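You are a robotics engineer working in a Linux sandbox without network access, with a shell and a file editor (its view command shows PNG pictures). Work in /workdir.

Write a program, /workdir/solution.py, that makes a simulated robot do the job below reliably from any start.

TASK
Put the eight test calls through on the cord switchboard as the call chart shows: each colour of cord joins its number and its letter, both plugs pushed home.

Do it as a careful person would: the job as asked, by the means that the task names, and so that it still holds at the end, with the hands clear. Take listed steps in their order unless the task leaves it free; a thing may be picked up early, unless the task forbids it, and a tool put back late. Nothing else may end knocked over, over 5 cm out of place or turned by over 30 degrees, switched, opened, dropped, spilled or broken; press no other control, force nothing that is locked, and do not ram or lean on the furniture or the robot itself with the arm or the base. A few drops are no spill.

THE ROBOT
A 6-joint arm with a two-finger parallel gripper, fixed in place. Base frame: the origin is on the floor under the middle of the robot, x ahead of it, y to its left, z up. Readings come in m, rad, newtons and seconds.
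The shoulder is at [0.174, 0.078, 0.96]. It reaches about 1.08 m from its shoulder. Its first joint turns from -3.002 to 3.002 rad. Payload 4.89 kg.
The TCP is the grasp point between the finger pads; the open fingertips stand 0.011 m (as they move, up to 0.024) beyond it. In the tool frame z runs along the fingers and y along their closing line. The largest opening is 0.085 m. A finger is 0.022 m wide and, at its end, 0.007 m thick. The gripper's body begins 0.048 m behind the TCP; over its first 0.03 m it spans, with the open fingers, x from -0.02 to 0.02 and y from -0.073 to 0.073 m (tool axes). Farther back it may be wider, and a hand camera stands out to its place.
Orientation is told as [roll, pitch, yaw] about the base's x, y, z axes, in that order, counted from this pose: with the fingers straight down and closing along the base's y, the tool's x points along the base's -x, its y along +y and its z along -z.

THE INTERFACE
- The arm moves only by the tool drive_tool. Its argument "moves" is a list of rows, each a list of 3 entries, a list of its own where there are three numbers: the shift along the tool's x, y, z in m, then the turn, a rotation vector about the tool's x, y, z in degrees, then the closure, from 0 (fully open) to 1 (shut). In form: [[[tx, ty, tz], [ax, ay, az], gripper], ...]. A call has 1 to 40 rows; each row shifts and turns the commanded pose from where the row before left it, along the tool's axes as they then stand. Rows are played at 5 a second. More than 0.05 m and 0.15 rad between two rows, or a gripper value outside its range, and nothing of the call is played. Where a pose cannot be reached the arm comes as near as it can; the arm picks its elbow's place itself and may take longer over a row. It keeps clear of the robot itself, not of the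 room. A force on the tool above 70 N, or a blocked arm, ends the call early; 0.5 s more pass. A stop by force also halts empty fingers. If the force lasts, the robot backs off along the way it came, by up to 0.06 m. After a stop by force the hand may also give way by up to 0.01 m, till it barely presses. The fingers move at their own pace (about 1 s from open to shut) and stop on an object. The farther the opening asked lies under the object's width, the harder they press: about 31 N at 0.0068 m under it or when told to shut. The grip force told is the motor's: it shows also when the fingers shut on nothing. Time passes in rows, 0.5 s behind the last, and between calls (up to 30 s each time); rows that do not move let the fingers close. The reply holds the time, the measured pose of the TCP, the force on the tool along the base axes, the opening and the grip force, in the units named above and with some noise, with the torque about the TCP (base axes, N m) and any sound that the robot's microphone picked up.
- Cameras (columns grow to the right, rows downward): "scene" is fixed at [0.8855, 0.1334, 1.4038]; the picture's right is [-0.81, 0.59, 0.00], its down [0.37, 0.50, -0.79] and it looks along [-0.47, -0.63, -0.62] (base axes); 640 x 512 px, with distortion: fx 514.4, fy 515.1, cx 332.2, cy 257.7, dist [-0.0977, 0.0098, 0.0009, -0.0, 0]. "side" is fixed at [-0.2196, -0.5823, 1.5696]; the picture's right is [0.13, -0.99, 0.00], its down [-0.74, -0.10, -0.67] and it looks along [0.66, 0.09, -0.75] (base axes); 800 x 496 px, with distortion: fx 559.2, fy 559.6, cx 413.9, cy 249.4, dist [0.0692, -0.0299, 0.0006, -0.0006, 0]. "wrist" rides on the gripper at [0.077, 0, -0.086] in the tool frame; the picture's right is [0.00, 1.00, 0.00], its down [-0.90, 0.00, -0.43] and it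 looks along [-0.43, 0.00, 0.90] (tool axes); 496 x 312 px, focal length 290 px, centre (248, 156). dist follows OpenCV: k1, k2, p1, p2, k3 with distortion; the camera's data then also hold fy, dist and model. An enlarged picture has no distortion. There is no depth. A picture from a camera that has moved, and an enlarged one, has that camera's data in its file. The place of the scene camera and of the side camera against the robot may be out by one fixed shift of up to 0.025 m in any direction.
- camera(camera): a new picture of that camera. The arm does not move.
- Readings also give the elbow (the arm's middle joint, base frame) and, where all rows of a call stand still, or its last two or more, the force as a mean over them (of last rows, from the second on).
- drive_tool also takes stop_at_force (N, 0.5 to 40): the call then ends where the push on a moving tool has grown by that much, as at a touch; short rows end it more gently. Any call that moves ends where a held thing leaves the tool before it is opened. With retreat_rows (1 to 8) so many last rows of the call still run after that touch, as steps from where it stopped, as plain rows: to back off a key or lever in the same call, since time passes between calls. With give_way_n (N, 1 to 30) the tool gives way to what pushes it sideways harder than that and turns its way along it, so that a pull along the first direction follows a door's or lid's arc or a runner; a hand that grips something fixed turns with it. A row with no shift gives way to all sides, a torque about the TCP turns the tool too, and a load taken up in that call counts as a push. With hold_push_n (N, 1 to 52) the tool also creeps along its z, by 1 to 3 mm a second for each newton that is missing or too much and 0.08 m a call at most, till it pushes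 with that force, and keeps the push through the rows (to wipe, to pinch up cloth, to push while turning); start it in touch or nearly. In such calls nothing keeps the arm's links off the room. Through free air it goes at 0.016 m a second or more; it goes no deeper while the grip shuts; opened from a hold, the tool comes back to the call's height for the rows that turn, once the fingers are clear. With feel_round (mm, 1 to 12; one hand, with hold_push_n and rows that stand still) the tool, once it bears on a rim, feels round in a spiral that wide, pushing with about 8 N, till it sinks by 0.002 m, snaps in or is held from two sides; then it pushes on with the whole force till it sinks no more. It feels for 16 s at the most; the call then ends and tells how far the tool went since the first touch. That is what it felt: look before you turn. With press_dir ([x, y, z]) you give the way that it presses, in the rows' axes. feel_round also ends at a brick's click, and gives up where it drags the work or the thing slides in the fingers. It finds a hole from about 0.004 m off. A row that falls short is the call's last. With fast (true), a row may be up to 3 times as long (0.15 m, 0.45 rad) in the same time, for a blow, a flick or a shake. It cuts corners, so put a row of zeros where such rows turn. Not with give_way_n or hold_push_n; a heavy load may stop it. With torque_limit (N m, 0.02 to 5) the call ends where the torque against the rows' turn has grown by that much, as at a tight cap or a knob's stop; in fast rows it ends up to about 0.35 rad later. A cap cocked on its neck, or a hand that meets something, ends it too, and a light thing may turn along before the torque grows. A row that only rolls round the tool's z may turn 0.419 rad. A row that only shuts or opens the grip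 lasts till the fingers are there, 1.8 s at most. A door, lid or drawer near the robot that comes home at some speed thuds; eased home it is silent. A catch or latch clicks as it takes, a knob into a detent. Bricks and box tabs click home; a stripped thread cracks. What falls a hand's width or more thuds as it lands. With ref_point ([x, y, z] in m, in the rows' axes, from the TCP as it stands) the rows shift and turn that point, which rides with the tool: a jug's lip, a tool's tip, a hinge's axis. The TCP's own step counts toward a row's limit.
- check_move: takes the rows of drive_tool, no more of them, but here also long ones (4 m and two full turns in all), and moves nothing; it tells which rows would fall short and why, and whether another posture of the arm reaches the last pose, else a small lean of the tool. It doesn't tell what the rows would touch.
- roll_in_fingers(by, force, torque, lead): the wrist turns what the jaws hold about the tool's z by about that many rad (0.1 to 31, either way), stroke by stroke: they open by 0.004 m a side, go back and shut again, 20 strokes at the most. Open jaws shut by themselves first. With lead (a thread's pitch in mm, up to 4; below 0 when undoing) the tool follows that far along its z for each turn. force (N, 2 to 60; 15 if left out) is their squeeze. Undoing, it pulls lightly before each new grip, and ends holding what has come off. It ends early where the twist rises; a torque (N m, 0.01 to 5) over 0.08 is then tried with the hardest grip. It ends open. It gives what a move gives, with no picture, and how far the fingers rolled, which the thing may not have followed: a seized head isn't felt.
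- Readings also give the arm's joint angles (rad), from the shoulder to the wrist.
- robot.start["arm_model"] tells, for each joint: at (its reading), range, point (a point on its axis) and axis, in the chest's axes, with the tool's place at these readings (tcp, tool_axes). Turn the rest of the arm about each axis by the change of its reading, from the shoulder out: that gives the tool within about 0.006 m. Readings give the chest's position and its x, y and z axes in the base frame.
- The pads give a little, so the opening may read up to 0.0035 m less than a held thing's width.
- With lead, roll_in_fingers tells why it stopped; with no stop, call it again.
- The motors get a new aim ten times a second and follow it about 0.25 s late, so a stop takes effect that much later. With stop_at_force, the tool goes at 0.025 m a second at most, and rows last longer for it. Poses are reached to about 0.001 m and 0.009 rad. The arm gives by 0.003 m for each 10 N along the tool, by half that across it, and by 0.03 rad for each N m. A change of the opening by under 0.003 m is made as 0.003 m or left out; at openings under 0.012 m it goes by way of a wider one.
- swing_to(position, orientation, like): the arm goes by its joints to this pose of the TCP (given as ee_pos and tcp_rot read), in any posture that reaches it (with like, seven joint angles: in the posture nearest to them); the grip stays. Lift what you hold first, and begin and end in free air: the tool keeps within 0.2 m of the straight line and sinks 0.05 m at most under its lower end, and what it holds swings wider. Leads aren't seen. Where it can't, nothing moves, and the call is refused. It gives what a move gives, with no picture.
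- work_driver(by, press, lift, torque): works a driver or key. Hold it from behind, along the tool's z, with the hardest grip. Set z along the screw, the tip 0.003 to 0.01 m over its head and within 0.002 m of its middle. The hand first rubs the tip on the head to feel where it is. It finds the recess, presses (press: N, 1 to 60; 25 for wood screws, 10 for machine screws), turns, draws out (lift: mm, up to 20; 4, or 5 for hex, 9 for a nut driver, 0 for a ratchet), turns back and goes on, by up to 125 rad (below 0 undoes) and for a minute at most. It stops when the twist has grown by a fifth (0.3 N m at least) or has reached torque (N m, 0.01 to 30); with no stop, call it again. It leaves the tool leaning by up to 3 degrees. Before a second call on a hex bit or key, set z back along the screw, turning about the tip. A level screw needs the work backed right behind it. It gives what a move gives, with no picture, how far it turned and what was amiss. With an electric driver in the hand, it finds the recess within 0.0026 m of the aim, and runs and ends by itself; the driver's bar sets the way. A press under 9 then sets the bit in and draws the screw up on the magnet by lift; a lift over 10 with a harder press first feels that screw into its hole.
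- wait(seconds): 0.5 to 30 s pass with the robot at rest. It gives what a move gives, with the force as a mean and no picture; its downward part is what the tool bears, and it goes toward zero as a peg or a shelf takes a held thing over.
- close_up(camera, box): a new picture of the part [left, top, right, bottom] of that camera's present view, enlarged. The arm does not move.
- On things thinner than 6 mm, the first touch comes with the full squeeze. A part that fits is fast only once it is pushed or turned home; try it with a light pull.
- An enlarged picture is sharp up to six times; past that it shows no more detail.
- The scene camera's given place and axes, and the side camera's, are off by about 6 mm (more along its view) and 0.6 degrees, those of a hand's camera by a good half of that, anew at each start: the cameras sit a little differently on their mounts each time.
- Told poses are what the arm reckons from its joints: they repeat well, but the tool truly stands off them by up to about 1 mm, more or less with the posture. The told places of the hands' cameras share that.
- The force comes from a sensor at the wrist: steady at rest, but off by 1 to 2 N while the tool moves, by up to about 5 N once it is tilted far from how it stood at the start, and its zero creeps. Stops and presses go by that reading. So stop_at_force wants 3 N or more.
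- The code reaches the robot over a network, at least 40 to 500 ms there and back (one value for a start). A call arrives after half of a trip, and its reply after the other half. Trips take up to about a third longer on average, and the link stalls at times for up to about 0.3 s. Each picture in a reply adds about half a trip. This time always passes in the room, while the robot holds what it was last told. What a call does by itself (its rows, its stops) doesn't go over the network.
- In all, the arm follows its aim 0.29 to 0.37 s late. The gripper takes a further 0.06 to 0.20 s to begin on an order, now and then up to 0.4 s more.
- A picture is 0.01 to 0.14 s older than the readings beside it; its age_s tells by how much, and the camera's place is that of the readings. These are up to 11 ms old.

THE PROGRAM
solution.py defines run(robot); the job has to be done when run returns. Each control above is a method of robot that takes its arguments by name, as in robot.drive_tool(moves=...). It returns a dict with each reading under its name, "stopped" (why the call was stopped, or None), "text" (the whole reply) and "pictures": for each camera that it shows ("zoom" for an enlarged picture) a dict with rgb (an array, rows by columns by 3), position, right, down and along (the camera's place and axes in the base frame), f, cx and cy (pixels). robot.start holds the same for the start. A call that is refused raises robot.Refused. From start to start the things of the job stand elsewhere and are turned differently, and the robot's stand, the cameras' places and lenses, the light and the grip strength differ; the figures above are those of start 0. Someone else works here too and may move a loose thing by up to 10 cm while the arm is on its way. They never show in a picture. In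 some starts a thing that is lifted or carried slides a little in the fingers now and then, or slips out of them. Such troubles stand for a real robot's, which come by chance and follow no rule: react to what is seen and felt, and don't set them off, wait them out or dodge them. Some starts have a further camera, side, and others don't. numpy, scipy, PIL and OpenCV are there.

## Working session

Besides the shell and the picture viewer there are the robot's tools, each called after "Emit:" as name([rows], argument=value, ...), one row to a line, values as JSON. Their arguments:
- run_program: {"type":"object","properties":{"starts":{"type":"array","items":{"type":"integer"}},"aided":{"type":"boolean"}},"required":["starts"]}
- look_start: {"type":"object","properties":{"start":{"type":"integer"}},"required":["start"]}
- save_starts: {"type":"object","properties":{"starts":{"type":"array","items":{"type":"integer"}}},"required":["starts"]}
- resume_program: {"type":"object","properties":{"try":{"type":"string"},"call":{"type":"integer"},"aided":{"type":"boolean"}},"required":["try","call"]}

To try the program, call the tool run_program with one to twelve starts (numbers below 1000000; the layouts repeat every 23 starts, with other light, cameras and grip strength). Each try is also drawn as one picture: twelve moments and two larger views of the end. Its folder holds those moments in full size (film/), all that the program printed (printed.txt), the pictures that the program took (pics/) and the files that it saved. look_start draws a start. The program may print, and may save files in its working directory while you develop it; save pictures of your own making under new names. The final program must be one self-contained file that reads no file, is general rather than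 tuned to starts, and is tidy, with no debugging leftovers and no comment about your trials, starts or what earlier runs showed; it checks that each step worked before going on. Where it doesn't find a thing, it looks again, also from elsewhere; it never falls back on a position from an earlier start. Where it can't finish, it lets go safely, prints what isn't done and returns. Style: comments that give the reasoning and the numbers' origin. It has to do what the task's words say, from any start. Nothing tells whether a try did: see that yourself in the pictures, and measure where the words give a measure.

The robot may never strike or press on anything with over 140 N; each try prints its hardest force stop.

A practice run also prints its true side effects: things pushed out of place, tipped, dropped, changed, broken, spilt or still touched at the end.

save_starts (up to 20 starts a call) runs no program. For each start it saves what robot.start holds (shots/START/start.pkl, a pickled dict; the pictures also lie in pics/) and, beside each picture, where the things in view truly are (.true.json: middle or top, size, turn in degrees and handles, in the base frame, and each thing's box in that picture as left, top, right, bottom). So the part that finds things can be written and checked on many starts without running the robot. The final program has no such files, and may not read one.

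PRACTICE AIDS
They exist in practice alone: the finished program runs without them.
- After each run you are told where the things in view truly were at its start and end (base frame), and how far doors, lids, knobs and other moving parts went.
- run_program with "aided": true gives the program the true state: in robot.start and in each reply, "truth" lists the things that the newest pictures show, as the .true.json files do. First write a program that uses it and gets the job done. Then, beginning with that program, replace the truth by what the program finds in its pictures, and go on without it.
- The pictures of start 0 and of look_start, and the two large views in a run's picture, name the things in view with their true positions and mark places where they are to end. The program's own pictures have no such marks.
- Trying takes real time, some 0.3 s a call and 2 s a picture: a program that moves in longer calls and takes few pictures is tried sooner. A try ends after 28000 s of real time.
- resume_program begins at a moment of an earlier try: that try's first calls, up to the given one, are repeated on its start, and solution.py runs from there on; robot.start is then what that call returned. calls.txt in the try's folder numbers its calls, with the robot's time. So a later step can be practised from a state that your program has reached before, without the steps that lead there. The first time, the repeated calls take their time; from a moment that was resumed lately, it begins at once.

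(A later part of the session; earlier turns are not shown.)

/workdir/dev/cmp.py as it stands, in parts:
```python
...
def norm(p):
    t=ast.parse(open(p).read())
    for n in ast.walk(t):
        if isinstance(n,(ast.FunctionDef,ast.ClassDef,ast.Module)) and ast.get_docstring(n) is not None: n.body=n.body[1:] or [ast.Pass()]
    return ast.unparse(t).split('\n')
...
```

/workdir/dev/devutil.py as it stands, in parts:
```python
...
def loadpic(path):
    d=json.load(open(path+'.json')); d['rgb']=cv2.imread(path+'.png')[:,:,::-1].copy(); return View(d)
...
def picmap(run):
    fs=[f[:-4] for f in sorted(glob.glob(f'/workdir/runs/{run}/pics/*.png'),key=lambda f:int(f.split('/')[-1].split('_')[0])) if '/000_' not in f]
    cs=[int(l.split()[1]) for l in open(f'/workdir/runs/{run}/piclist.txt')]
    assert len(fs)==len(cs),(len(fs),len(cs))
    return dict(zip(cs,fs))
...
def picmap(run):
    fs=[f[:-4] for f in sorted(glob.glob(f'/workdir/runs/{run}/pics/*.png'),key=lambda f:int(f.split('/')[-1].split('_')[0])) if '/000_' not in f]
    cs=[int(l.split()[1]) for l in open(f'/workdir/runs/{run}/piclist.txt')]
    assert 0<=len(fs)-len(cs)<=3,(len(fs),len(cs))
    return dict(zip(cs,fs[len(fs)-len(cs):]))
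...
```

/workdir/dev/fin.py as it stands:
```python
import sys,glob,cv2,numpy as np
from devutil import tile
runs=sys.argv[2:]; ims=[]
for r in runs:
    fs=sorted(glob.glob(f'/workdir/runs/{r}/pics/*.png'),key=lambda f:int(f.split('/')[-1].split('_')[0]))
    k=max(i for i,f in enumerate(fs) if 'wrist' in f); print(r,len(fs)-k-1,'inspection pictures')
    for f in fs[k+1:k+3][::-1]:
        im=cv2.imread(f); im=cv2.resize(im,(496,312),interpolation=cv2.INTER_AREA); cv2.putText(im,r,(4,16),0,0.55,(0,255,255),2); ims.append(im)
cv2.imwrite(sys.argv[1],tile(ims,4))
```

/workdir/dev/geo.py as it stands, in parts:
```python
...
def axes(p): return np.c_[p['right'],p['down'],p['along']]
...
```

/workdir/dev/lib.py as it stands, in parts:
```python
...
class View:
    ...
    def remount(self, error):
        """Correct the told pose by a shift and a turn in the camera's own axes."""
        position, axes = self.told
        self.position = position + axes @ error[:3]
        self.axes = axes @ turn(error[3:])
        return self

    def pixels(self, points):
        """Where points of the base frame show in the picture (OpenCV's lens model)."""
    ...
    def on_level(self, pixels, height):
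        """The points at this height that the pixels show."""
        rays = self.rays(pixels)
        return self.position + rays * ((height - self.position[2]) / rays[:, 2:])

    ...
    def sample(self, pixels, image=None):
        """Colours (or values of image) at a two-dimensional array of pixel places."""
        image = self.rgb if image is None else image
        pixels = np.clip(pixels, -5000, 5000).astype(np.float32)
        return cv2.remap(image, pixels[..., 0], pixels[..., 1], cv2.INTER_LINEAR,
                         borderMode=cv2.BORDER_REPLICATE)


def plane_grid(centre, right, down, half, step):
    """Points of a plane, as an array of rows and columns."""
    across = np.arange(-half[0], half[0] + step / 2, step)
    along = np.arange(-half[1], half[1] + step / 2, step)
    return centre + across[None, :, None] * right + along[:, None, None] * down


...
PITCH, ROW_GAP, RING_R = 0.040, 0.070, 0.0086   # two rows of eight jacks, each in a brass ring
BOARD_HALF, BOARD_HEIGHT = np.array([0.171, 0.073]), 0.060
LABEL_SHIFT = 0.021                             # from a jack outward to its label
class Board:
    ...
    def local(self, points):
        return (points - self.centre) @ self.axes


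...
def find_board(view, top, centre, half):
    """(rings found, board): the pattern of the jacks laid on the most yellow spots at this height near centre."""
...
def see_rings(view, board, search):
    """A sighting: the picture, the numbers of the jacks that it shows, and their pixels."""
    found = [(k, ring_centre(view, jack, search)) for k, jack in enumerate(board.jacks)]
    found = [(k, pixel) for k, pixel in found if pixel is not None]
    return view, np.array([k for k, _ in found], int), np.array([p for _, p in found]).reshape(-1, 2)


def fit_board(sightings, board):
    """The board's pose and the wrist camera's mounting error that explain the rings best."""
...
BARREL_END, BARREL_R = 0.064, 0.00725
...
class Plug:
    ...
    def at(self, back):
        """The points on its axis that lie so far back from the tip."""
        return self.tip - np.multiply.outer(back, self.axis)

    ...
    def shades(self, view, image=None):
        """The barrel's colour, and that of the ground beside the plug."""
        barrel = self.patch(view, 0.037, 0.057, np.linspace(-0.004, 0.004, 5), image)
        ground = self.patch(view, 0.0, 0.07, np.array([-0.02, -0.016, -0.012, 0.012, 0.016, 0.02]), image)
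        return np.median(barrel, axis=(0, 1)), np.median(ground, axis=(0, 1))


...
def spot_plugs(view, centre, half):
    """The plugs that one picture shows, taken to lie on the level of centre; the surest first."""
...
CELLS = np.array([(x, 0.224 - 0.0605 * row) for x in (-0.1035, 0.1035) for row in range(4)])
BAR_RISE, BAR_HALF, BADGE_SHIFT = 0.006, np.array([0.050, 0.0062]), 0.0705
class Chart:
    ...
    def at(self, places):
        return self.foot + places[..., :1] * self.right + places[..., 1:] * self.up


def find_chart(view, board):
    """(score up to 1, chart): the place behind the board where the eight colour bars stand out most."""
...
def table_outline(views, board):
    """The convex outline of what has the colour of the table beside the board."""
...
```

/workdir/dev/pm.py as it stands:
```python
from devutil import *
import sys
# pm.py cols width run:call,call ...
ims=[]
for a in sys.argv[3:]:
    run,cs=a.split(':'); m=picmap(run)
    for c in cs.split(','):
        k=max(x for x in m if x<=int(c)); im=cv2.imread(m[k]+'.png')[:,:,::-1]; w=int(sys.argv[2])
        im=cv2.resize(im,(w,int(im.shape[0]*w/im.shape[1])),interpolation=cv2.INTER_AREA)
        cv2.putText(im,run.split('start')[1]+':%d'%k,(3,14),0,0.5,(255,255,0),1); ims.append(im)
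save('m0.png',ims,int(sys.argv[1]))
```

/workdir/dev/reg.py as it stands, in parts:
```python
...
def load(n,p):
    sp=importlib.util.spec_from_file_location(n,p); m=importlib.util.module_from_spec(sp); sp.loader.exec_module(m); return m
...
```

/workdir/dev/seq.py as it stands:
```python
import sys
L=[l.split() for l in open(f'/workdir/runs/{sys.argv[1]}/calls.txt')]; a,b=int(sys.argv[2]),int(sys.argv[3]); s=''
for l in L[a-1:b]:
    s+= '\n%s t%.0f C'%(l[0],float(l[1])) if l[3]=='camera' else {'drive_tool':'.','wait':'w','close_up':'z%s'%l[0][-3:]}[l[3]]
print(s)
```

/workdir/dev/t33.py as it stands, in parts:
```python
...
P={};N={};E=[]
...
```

View /workdir/dev/m1.png

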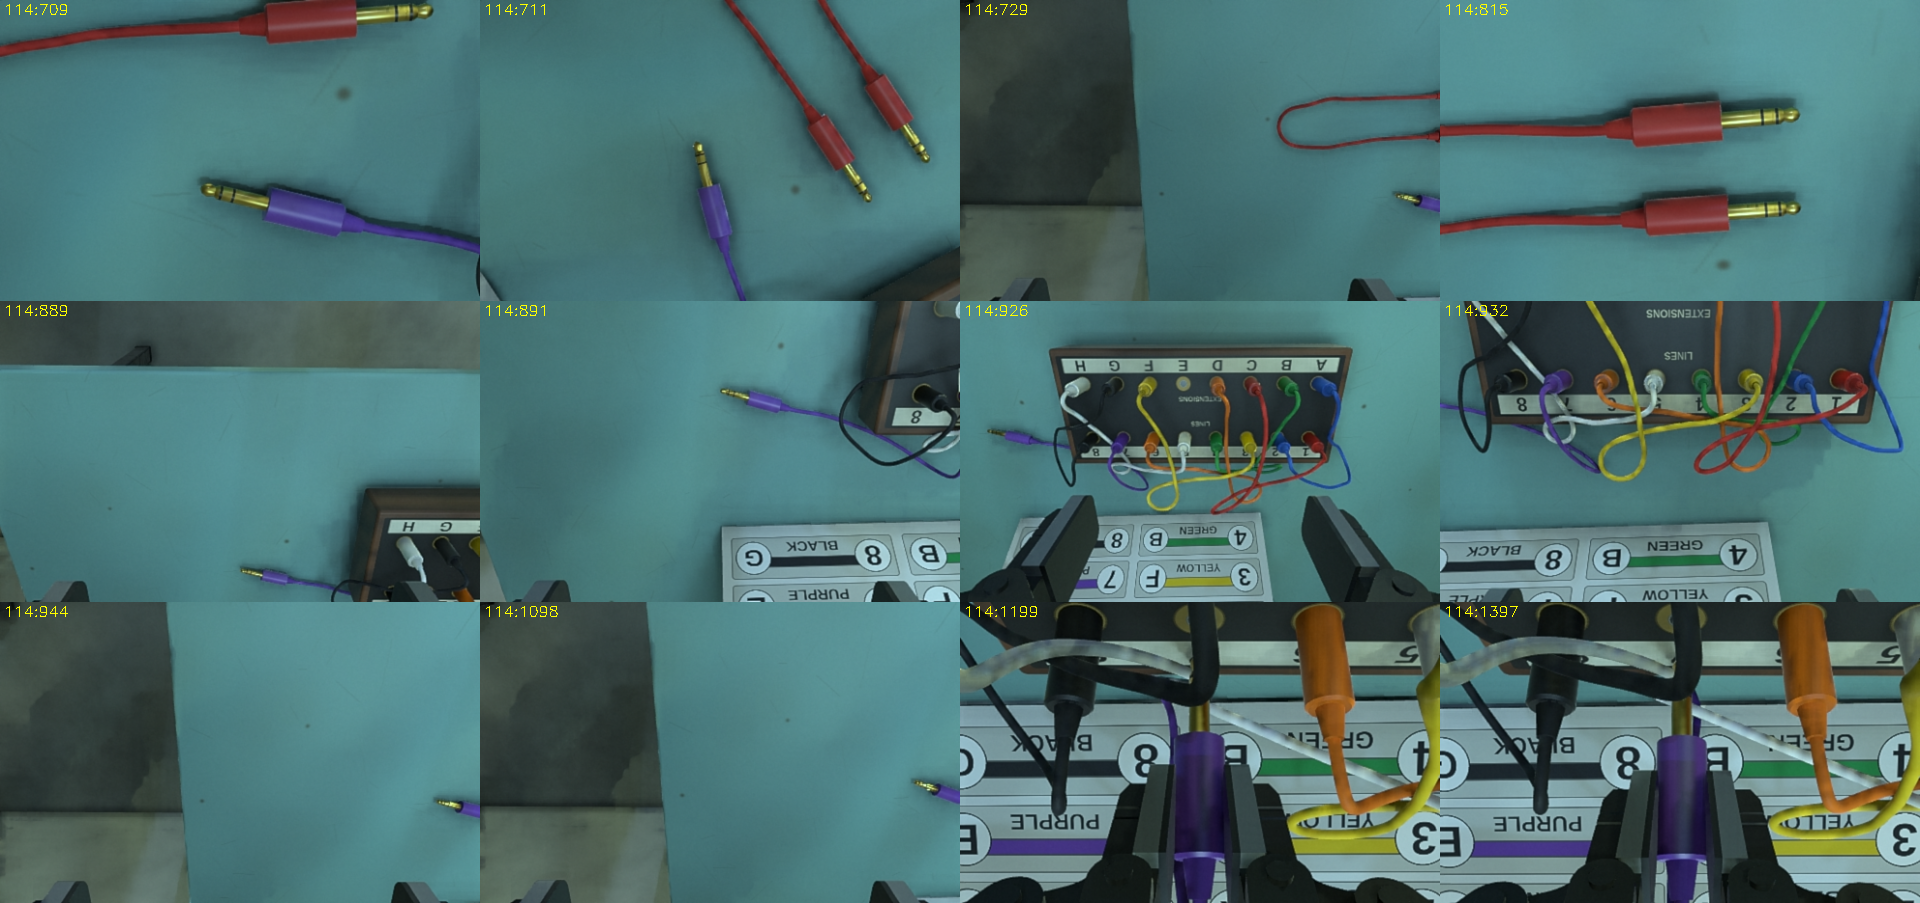

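View /workdir/dev/m0.png

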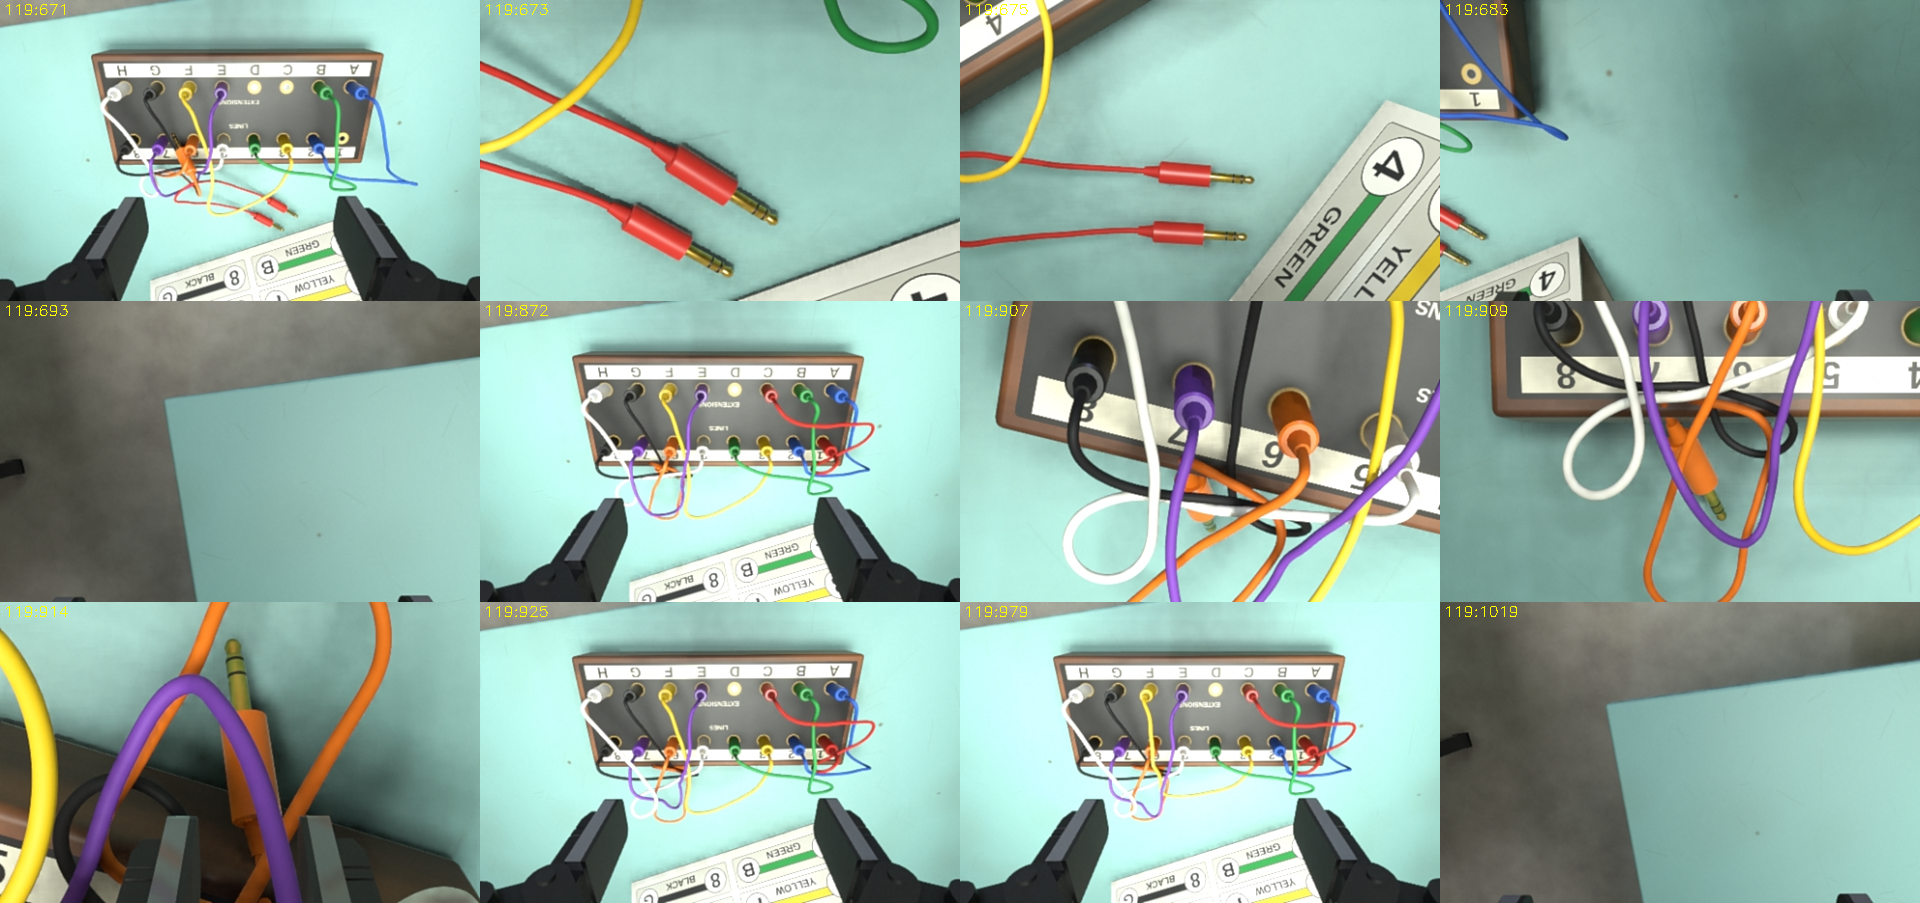

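```bash
cd /workdir/dev && cat > t50.py <<'EOF'
from devutil import *
import sys
from multiprocessing import Pool
def setup(run):
    """board, mount, chart from the first pictures of a run"""
    m=picmap(run); ks=sorted(m); w=[k for k in ks if k>3 and 'wrist' in m[k]]; z=[k for k in ks if 'zoom' in m[k]]
    w=[k for k in w if k<z[0]]; views=[loadpic(m[k]) for k in w[:1]+w[2:]]
    b=max([find_board(loadpic(m[k]),0.8,np.array([0.31,-0.3,0]),0.9) for k in (1,)],key=lambda p:p[0])[1]
    b=find_board(views[0],0.8,b.centre,0.3)[1]; mount=np.zeros(6)
    for s in (0.012,0.003):
        b,mount,e=fit_board([see_rings(v.remount(mount),b,s) for v in views],b)
    v=loadpic(m[z[2]]).remount(mount); ch=find_chart(v,b)[1]
    return m,b,mount,ch,v,z
def work(run):
    m,b,mount,ch,v,z=setup(run); bars=[]
    for cell in CELLS:
        strip = plane_grid(ch.at(cell + [0, BAR_RISE]), ch.right, ch.up, (0.03, 0.002), 0.002)
        bars.append([np.median(v.sample(v.pixels(strip + rise * ch.up)), axis=(0, 1)) for rise in (0, 0.012)])
    lv=loadpic(m[z[0]]).remount(mount)
    g=plane_grid(b.centre+(ROW_GAP/2+LABEL_SHIFT)*b.axes[:,1]-0.08*b.axes[:,0],b.axes[:,0],b.axes[:,1],(0.06,0.004),0.001); label=np.median(lv.sample(lv.pixels(g)),axis=(0,1))
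    obs=[]
    for k in z[3:]:
        v=loadpic(m[k]).remount(mount)
        if v.position[2]-b.table<0.33 or v.axes[2,2]>-0.8 or len(obs)>110: continue
        c=v.on_level(v.size/2,b.table+BARREL_R)[0]; half=np.linalg.norm(v.on_level([0,0],c[2])[0]-c)
        for p in spot_plugs(v,c,min(half,0.27)):
            if p.score>0.45 and np.any(abs(b.local(p.middle)[:2])>BOARD_HALF+0.02): obs.append((k,p.colour,p.score,*p.shades(v),p.middle))
    pickle.dump(dict(board=b.pose,mount=mount,chart=(*ch.foot,ch.yaw),bars=np.array(bars),label=label,obs=obs),open(f'col/{run}.pkl','wb')); return run,len(obs)
if __name__=='__main__':
    import os; os.makedirs('col',exist_ok=True); cv2.setNumThreads(1)
    with Pool(os.cpu_count()) as P: print(P.map(work,sys.argv[1:],1))
EOF
nproc; (OMP_NUM_THREADS=1 OPENBLAS_NUM_THREADS=1 python3 t50.py $(cd ../runs; ls -d 035_* 036_* 037_*) > t50.out 2>&1 &); python3 seq.py 037_start119 480 672; python3 - <<'EOF'
from devutil import *
m=picmap('037_start114')
for k in (711,891):
    v=loadpic(m[k]); c=v.on_level(v.size/2,0.747)[0]
    for p in spot_plugs(v,c,0.2):
        s=p.shades(v); print(k,p.colour,round(p.score,2),s,cv2.cvtColor(np.float32([[s[0]]])/255,cv2.COLOR_RGB2HSV)[0,0])
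EOF
```

```text
2
..
482 t1203 C.z484.z486..w.z491.....z497...w.z503.....w.......
517 t1291 C.z519.z521.z523.z525..w.z530.......w.z540...w.z546.....w.......
560 t1412 C.z562.z564...w.z570.....z576...w.z582.....w.......
596 t1505 C.z598.z600.z602..w.z607...........
619 t1563 C.z621.z623..w.z628......w.z637...w.z643.....w......w......w.......
671 t1694 C.
711 blue 0.9 (array([ 72.6445,  65.5762, 133.9531], dtype=float32), array([ 64.3125, 105.7324, 106.0742], dtype=float32)) [246.2024   0.5105   0.5253]
711 red 0.85 (array([117.3306,  51.4346,  53.4238], dtype=float32), array([ 67.4795, 108.9062, 111.0518], dtype=float32)) [358.1887   0.5616   0.4601]
711 red 0.85 (array([119.123 ,  53.9141,  56.5   ], dtype=float32), array([ 74.5   , 122.668 , 124.2485], dtype=float32)) [357.6206   0.5474   0.4671]
891 blue 0.75 (array([ 84.6211,  74.6367, 162.9165], dtype=float32), array([ 79.3794, 130.8154, 135.2427], dtype=float32)) [246.7859   0.5419   0.6389]
```

```bash
cd /workdir/dev && python3 pm.py 4 480 037_start119:598,600,602,607,623,628,637,643,671,681,687,823
```

```text
(no output)
```

View /workdir/dev/m0.png

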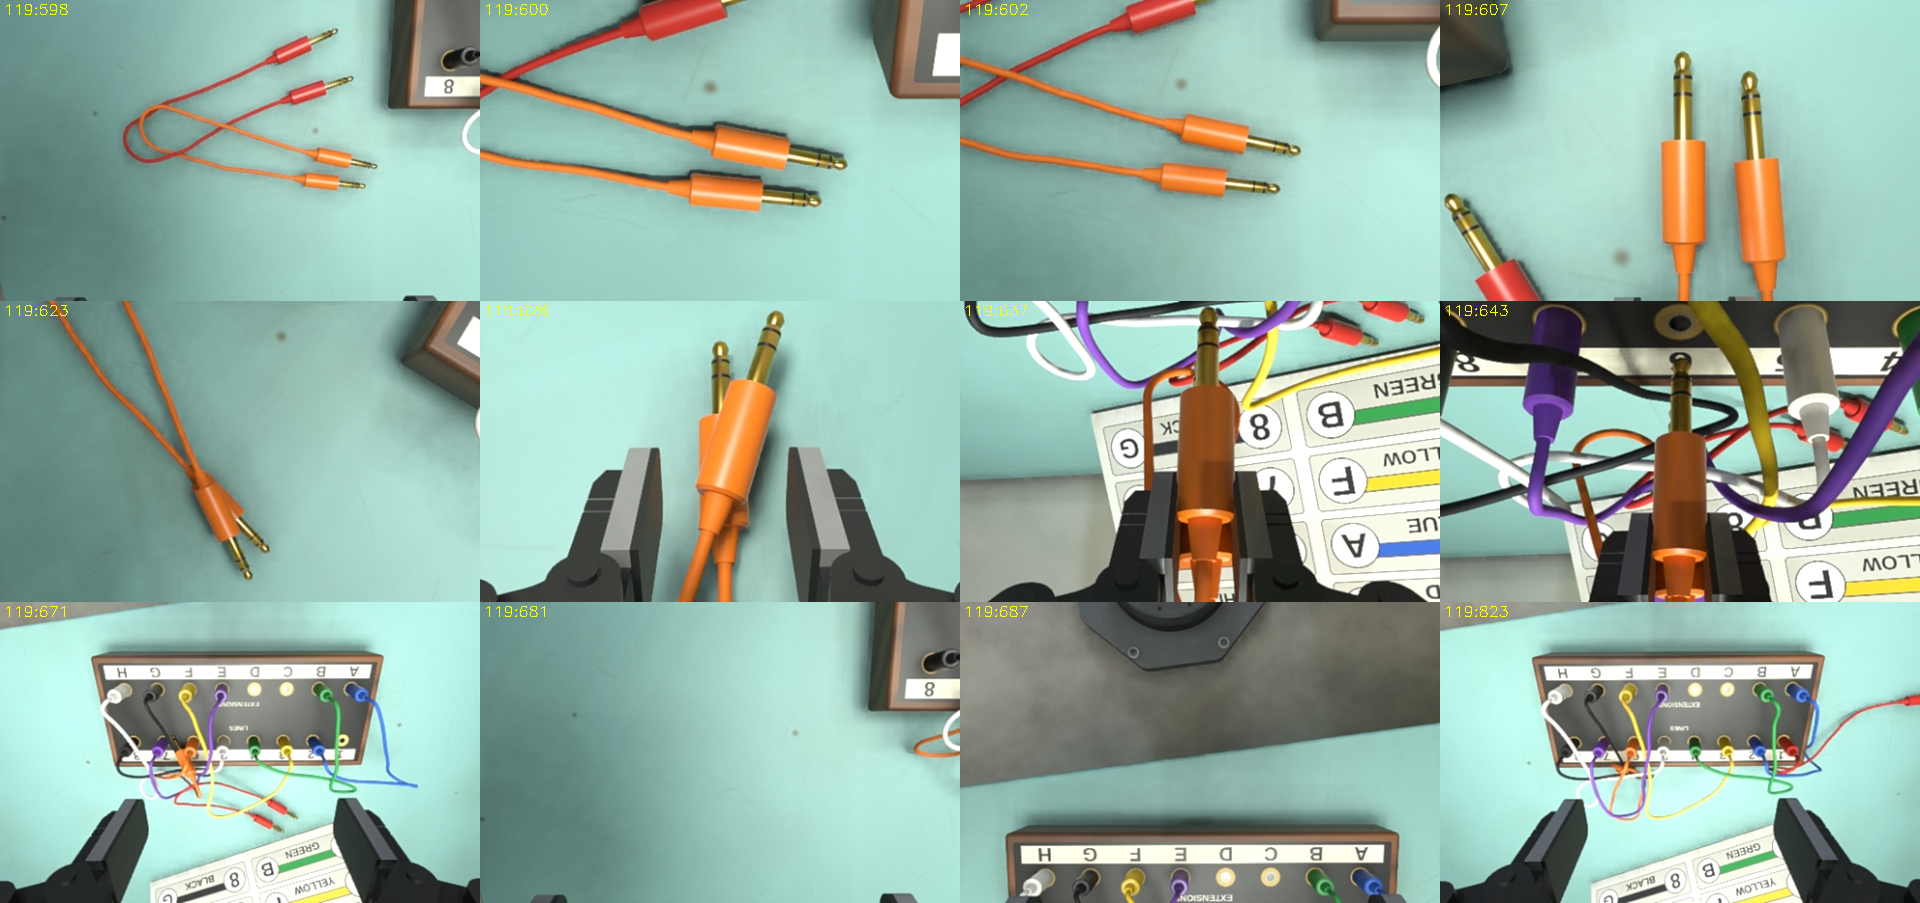

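```bash
cd /workdir/dev && python3 seq.py 037_start115 1 801; cat t50.out; ls col | wc -l; cat ../runs/037_start115/printed.txt
```

```text
1 t0 C
2 t1 C
3 t1 C.
5 t5 C.
7 t8 C.
9 t11 C.
11 t14 C.
13 t17 C.
15 t20 C.z17z18.z20.
22 t33 C.z24
25 t38 C.z27
28 t42 C.z30
31 t48 C.z33
34 t52 C.z36
37 t56 C.z39
40 t60 C.z42.z44..w.z49......w.z58.w.z62.....w.......
76 t141 C.z78.z80..w.z85.....z91...w.z97.....w.......
111 t231 C.z113.z115.z117.z119.z121.z123.z125..w.z130......w.z139...w.z145.....w.......
159 t363 C.z161.z163..w.z168.....z174...w.z180.....w.......
194 t450 C.z196.z198.z200.z202.z204.z206.z208..w.z213......w.z222...w.z228.....w.......
242 t578 C.z244.z246..w.z251.....z257...w.z263.....w.......
277 t668 C.z279.z281.z283.z285.z287.z289.z291...w.z297.......w.z307...w.z313.....w.......
327 t818 C.z329.z331..w.z336.....z342...w.z348.....w.......
362 t908 C.z364.z366.z368.z370.z372.z374..w.z379..........
390 t980 C.z392.z394..w.z399.......w.z409...w.z415.....w......w......w.......
443 t1119 C.z445.z447..w.z452.....z458...w.z464.....w.......
478 t1211 C.z480.z482.z484.z486.z488.z490..w.z495.......w.z505...w.z511.....w.......
525 t1347 C.z527.z529..w.z534.....z540...w.z546.....w......w......w......w......w.......
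588 t1478 C.z590.z592.z594.z596.z598.z600..w.z605.......w.z615...w.z621.....w.......
635 t1616 C.z637.z639..w.z644.....z650...w.z656.....w.......
670 t1703 C.z672.z674.z676.z678..w.z683......w.z692...w.z698.....w.......
712 t1821 C.z714.z716..w.z721.....z727...w.z733.....w......w......w.......
761 t1931 C.z763.z765.z767.z769.z771.z773.z775...w......w......w........
0
All eight calls are put through.
```

View /workdir/runs/037_start115/film.png

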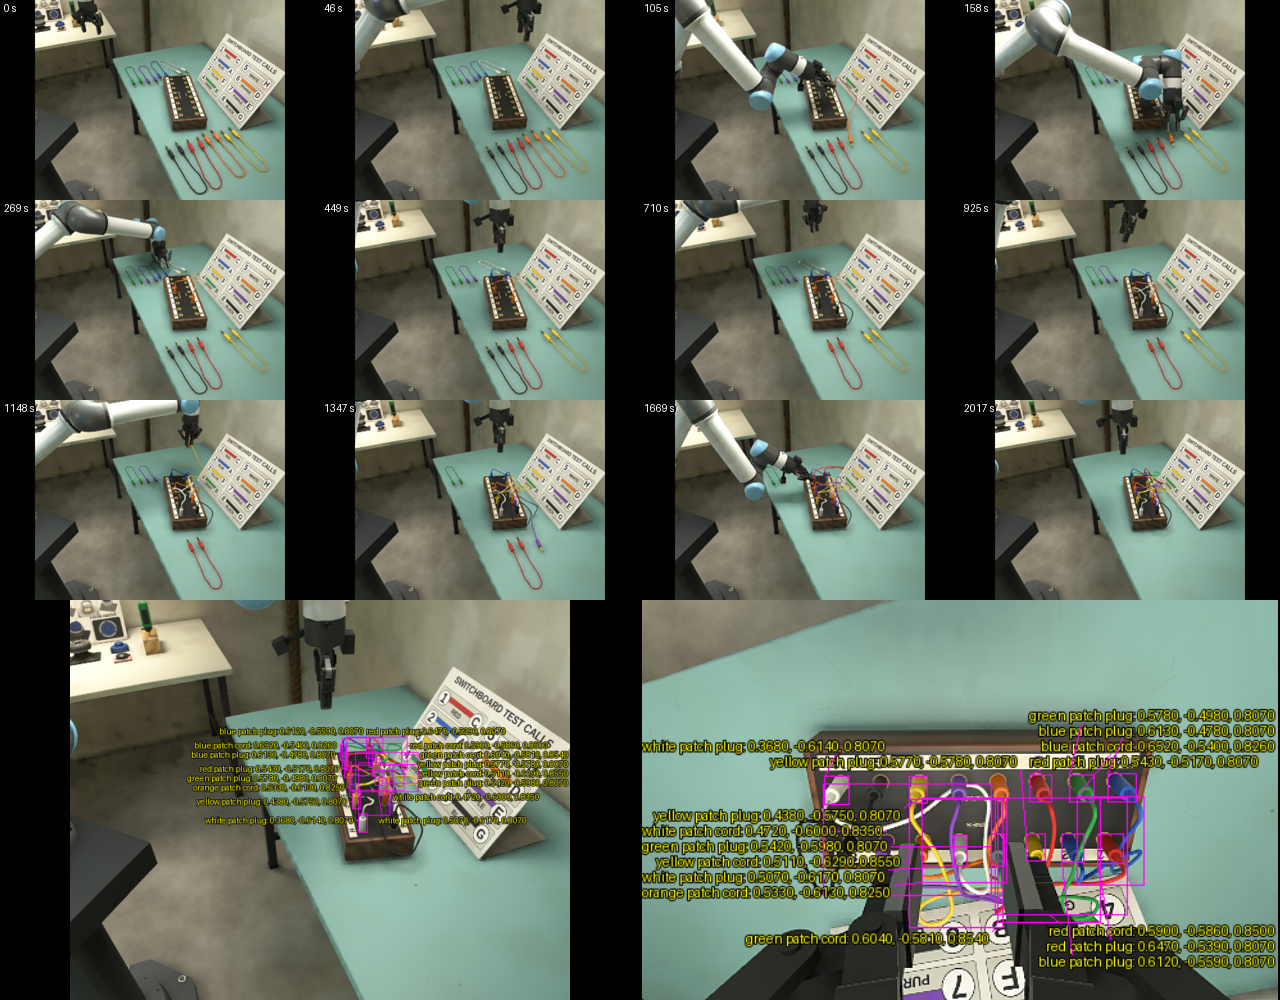

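```bash
cd /workdir/dev && python3 pm.py 3 640 037_start115:546,763,765,769,771,775; sed -n '546,588p' ../runs/037_start115/calls.txt | awk '{printf "%s:%.1f%s ", $1, $2-p, substr($4,1,1); p=$2}'; echo;  sed -n '415,443p;733,761p;775,801p' ../runs/037_start115/calls.txt | awk '{printf "%s:%.1f%s ", $1, $2-p, substr($4,1,1); p=$2}'; ls col
```

```text
546:1405.5c 547:3.8d 548:2.3d 549:1.1d 550:1.3d 551:1.5d 552:1.3w 553:1.3d 554:1.3d 555:2.1d 556:1.1d 557:1.9d 558:1.1d 559:1.3w 560:1.3d 561:1.5d 562:3.0d 563:1.1d 564:1.5d 565:1.1d 566:1.3w 567:1.3d 568:1.5d 569:2.3d 570:1.0d 571:1.5d 572:1.1d 573:1.3w 574:1.3d 575:1.5d 576:3.7d 577:1.1d 578:1.9d 579:1.1d 580:1.3w 581:1.3d 582:1.5d 583:2.4d 584:1.1d 585:1.3d 586:9.3d 587:1.5d 588:0.3c 
415:1066.0c 416:4.4d 417:2.3d 418:1.1d 419:1.5d 420:1.5d 421:1.2w 422:1.3d 423:1.5d 424:2.4d 425:1.1d 426:1.5d 427:1.1d 428:1.3w 429:1.3d 430:1.3d 431:3.8d 432:1.1d 433:1.7d 434:1.1d 435:1.3w 436:1.3d 437:1.4d 438:2.5d 439:1.1d 440:1.5d 441:9.1d 442:1.9d 443:0.3c 733:760.3c 734:4.2d 735:2.3d 736:1.1d 737:1.5d 738:1.5d 739:1.3w 740:1.3d 741:1.5d 742:1.8d 743:1.1d 744:1.3d 745:1.1d 746:1.3w 747:1.3d 748:1.5d 749:3.8d 750:1.1d 751:1.8d 752:1.2d 753:1.3w 754:1.3d 755:1.5d 756:2.4d 757:1.1d 758:1.5d 759:9.1d 760:1.7d 761:0.3c 775:35.7c 776:5.0d 777:1.5d 778:1.3d 779:1.3w 780:1.3d 781:1.5d 782:2.2d 783:1.1d 784:1.5d 785:1.1d 786:1.3w 787:1.3d 788:1.5d 789:3.7d 790:1.1d 791:1.9d 792:1.1d 793:1.3w 794:1.3d 795:1.5d 796:2.4d 797:1.0d 798:1.5d 799:8.9d 800:1.3d 801:1.1d 035_start32.pkl
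035_start40.pkl
```

View /workdir/dev/m0.png

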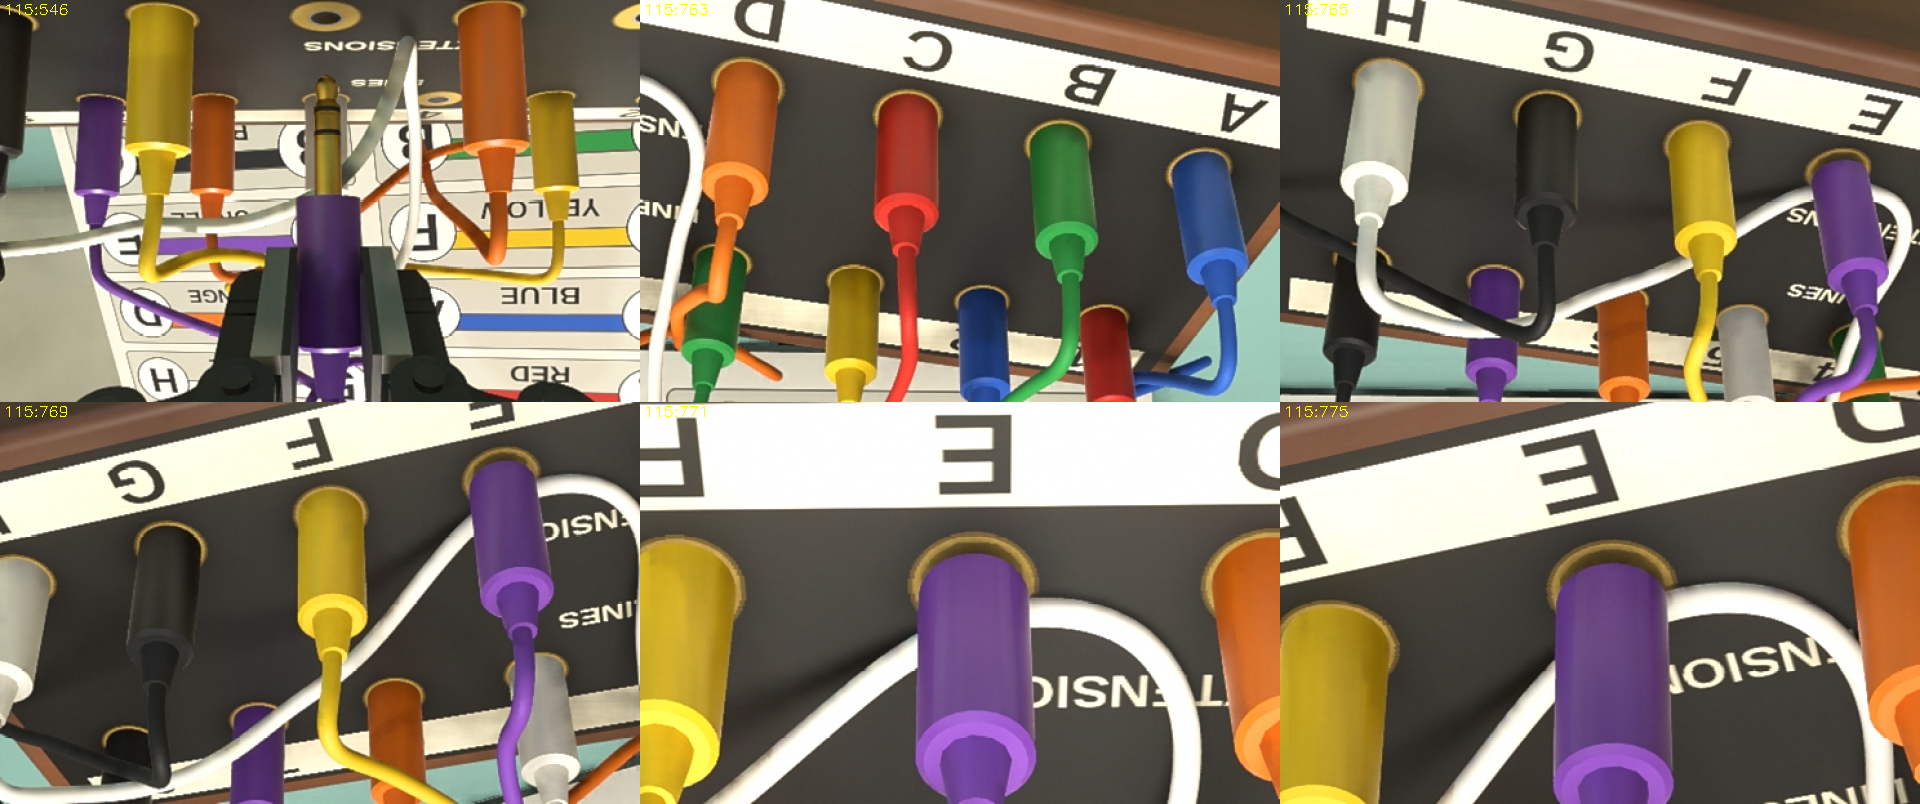

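```bash
cd /workdir/dev && python3 fin.py m0.png 037_start11{2,3,6,7,8} 037_start12{0,1,2}; grep -h doubtful ../runs/035_*/log.txt | cut -d' ' -f3- | sort | uniq -c; for r in ../runs/03[67]_*; do r=$(basename $r); echo -n "$r: "; python3 seq.py $r 1 2000 | grep -c 'w......w......w' | tr '\n' ' ';  python3 seq.py $r 1 2000 | tail -1 | grep -c w | tr '\n' ' '; done; echo; grep -h -B2 -A2 PRESS ../runs/035_*/log.txt | cut -c1-90
```

```text
037_start112 4 inspection pictures
037_start113 7 inspection pictures
037_start116 4 inspection pictures
037_start117 4 inspection pictures
037_start118 4 inspection pictures
037_start120 4 inspection pictures
037_start121 4 inspection pictures
037_start122 5 inspection pictures
      1 doubtful ['4', '7'] of 16
     11 doubtful [] of 16
036_start100: 0 0 036_start101: 1 0 036_start102: 2 0 036_start103: 0 0 036_start104: 0 0 036_start105: 0 0 036_start106: 0 0 036_start107: 1 1 036_start108: 0 0 036_start109: 1 0 036_start110: 0 0 036_start111: 1 0 037_start112: 0 0 037_start113: 4 1 037_start114: 2 1 037_start115: 4 1 037_start116: 1 0 037_start117: 0 0 037_start118: 0 0 037_start119: 3 0 037_start120: 1 0 037_start121: 0 0 037_start122: 1 0 
[448 t1076] push 30.6 25 snap lean 50
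[455 t1086]   touch 5 [0.54, -0.31, 8.76] None 0.0055
[462 t1096] PRESS 5 [0.62, 0.68, -0.14] None 0.0084
[469 t1108]   touch 5 [0.07, 0.37, -0.04] None 0.0087
[474 t1121] furniture 0.86 0.2 chart 0.97
--
[796 t1947] doubtful ['4', '7'] of 16
[803 t1961]   touch 4 [0.33, -1.32, 0.36] None 0.0084
[810 t1972] PRESS 4 [0.51, 0.53, -0.14] None 0.0087
[817 t1981]   touch 4 [0.4, -0.04, 11.06] None 0.008
[824 t1992] PRESS 4 [0.7, 0.89, 0.06] None 0.0091
[831 t2001]   touch 4 [0.4, -0.04, 3.66] None 0.0087
[838 t2012] PRESS 4 [0.48, 0.95, -0.34] None 0.0084
[845 t2022]   touch 4 [0.28, -0.48, 0.16] None 0.0091
[855 t2046]   touch 7 [0.16, -0.54, 0.26] None 0.0084
[862 t2058] PRESS 7 [0.09, 0.59, -0.04] None 0.0084
[869 t2068]   touch 7 [0.25, 0.31, 0.36] None 0.0084
--
[711 t1801] push 36.3 18 snap lean 50
[718 t1811]   touch C [0.15, -0.4, 2.99] None 0.0078
[725 t1822] PRESS C [-0.08, 0.08, -0.71] None 0.0085
[732 t1832]   touch C [-0.45, 0.28, -0.11] None 0.0092
[737 t1845] furniture 0.80 0.6 chart 1.00
--
[315 t802] push 32.6 27 None lean 50
[322 t813]   touch H [-0.52, -0.4, 10.88] None 0.0085
[329 t824] PRESS H [-0.54, 1.21, -0.32] snap 0.0079
[336 t835]   touch H [-0.48, -0.54, 0.18] None 0.0085
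[341 t849] furniture 0.88 0.4 chart 0.99
--
[383 t956] push 32.8 23 None lean 45
[390 t966]   touch 5 [-0.01, 0.37, 3.69] None 0.0085
[397 t978] PRESS 5 [-0.09, 0.42, -0.81] snap 0.0085
[404 t988]   touch 5 [0.01, 0.82, -0.01] None 0.0092
[409 t1002] furniture 0.89 0.1 chart 0.99
--
[335 t766] push 35.3 21 None lean 50
[342 t775]   touch H [-0.44, -0.36, 10.2] None 0.0084
[349 t785] PRESS H [-0.22, 0.7, -0.1] snap 0.008
[356 t794]   touch H [0.19, -0.58, 0.2] None 0.0091
[361 t807] furniture 0.91 0.0 chart 0.99
```

View /workdir/dev/m0.png

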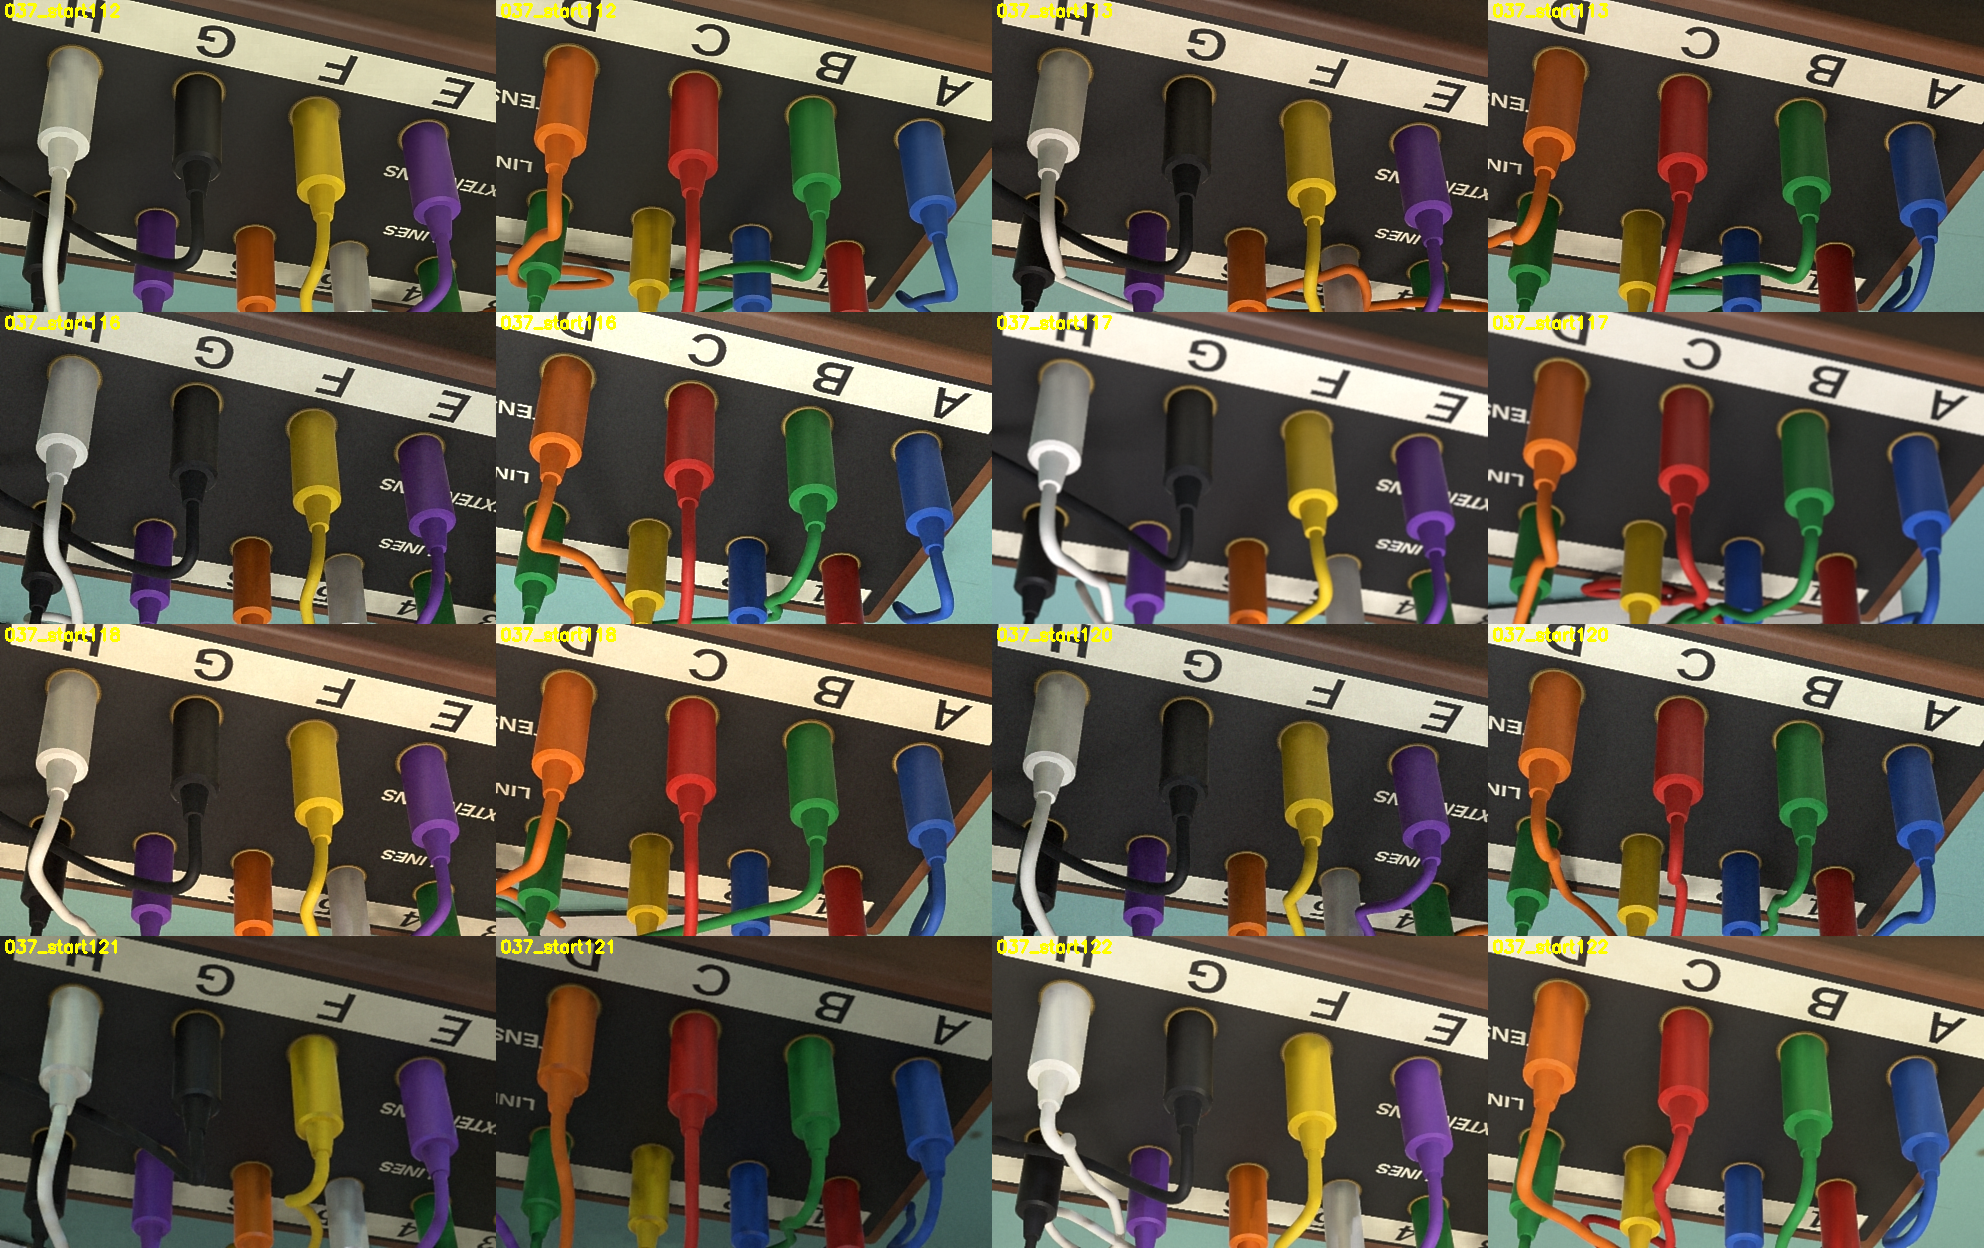

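```bash
cd /workdir/dev && python3 seq.py 036_start107 1 2000 | tail -1; python3 seq.py 037_start113 1 2000 | tail -1; grep -l "doubtful \['4'" ../runs/035_*/log.txt; ls col | wc -l; python3 - <<'EOF'
from devutil import *
import subprocess
a=[]
for r in ('036_start107','037_start113','035_start41'):
    ks=sorted(picmap(r))[-4:]; a.append(r+':'+','.join(map(str,ks)))
subprocess.run(['python3','pm.py','4','480']+a)
EOF
cat > mkstate.py <<'EOF'
# mkstate.py run call seatedjacks : a state for resume of a run of the final build
from t50 import *
run,call,jacks=sys.argv[1],int(sys.argv[2]),sys.argv[3]
m,b,mount,ch,v,z=setup(run); calls=dict(red=('1','C'),blue=('2','A'),yellow=('3','F'),green=('4','B'),white=('5','H'),orange=('6','D'),purple=('7','E'),black=('8','G'))
wide=[loadpic(m[k]).remount(mount) for k in sorted(m) if 23<k<45 and 'wrist' in m[k]]
import os; p=f'/workdir/runs/{run}/states.pkl'; S=pickle.load(open(p,'rb')) if os.path.exists(p) else {}
S[call]=pickle.dumps(dict(board=b.pose,mount=mount,chart=(*ch.foot,ch.yaw),outline=table_outline(wide,b),seated={j:c for c,js in calls.items() for j in js if j in jacks},calls=calls,loose=[]))
pickle.dump(S,open(p,'wb'))
st=pickle.load(open('/workdir/shots/0/start.pkl','rb')); st['pictures']={}
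for f in glob.glob(f'/workdir/runs/{run}/pics/000_*.png'):
    d=json.load(open(f[:-4]+'.json')); d['rgb']=cv2.imread(f)[:,:,::-1].copy(); st['pictures'][f[:-4].split('_')[-1]]=d
print(list(st['pictures']),b.pose)
EOF
```

```text
689 t1726 C.z691.z693.z695.z697.z699.z701.z703...w......w......w.........
854 t2313 C.z856.z858.z860.z862.z864.z866.z868...w......w......w.........
../runs/035_start41/log.txt
4
```

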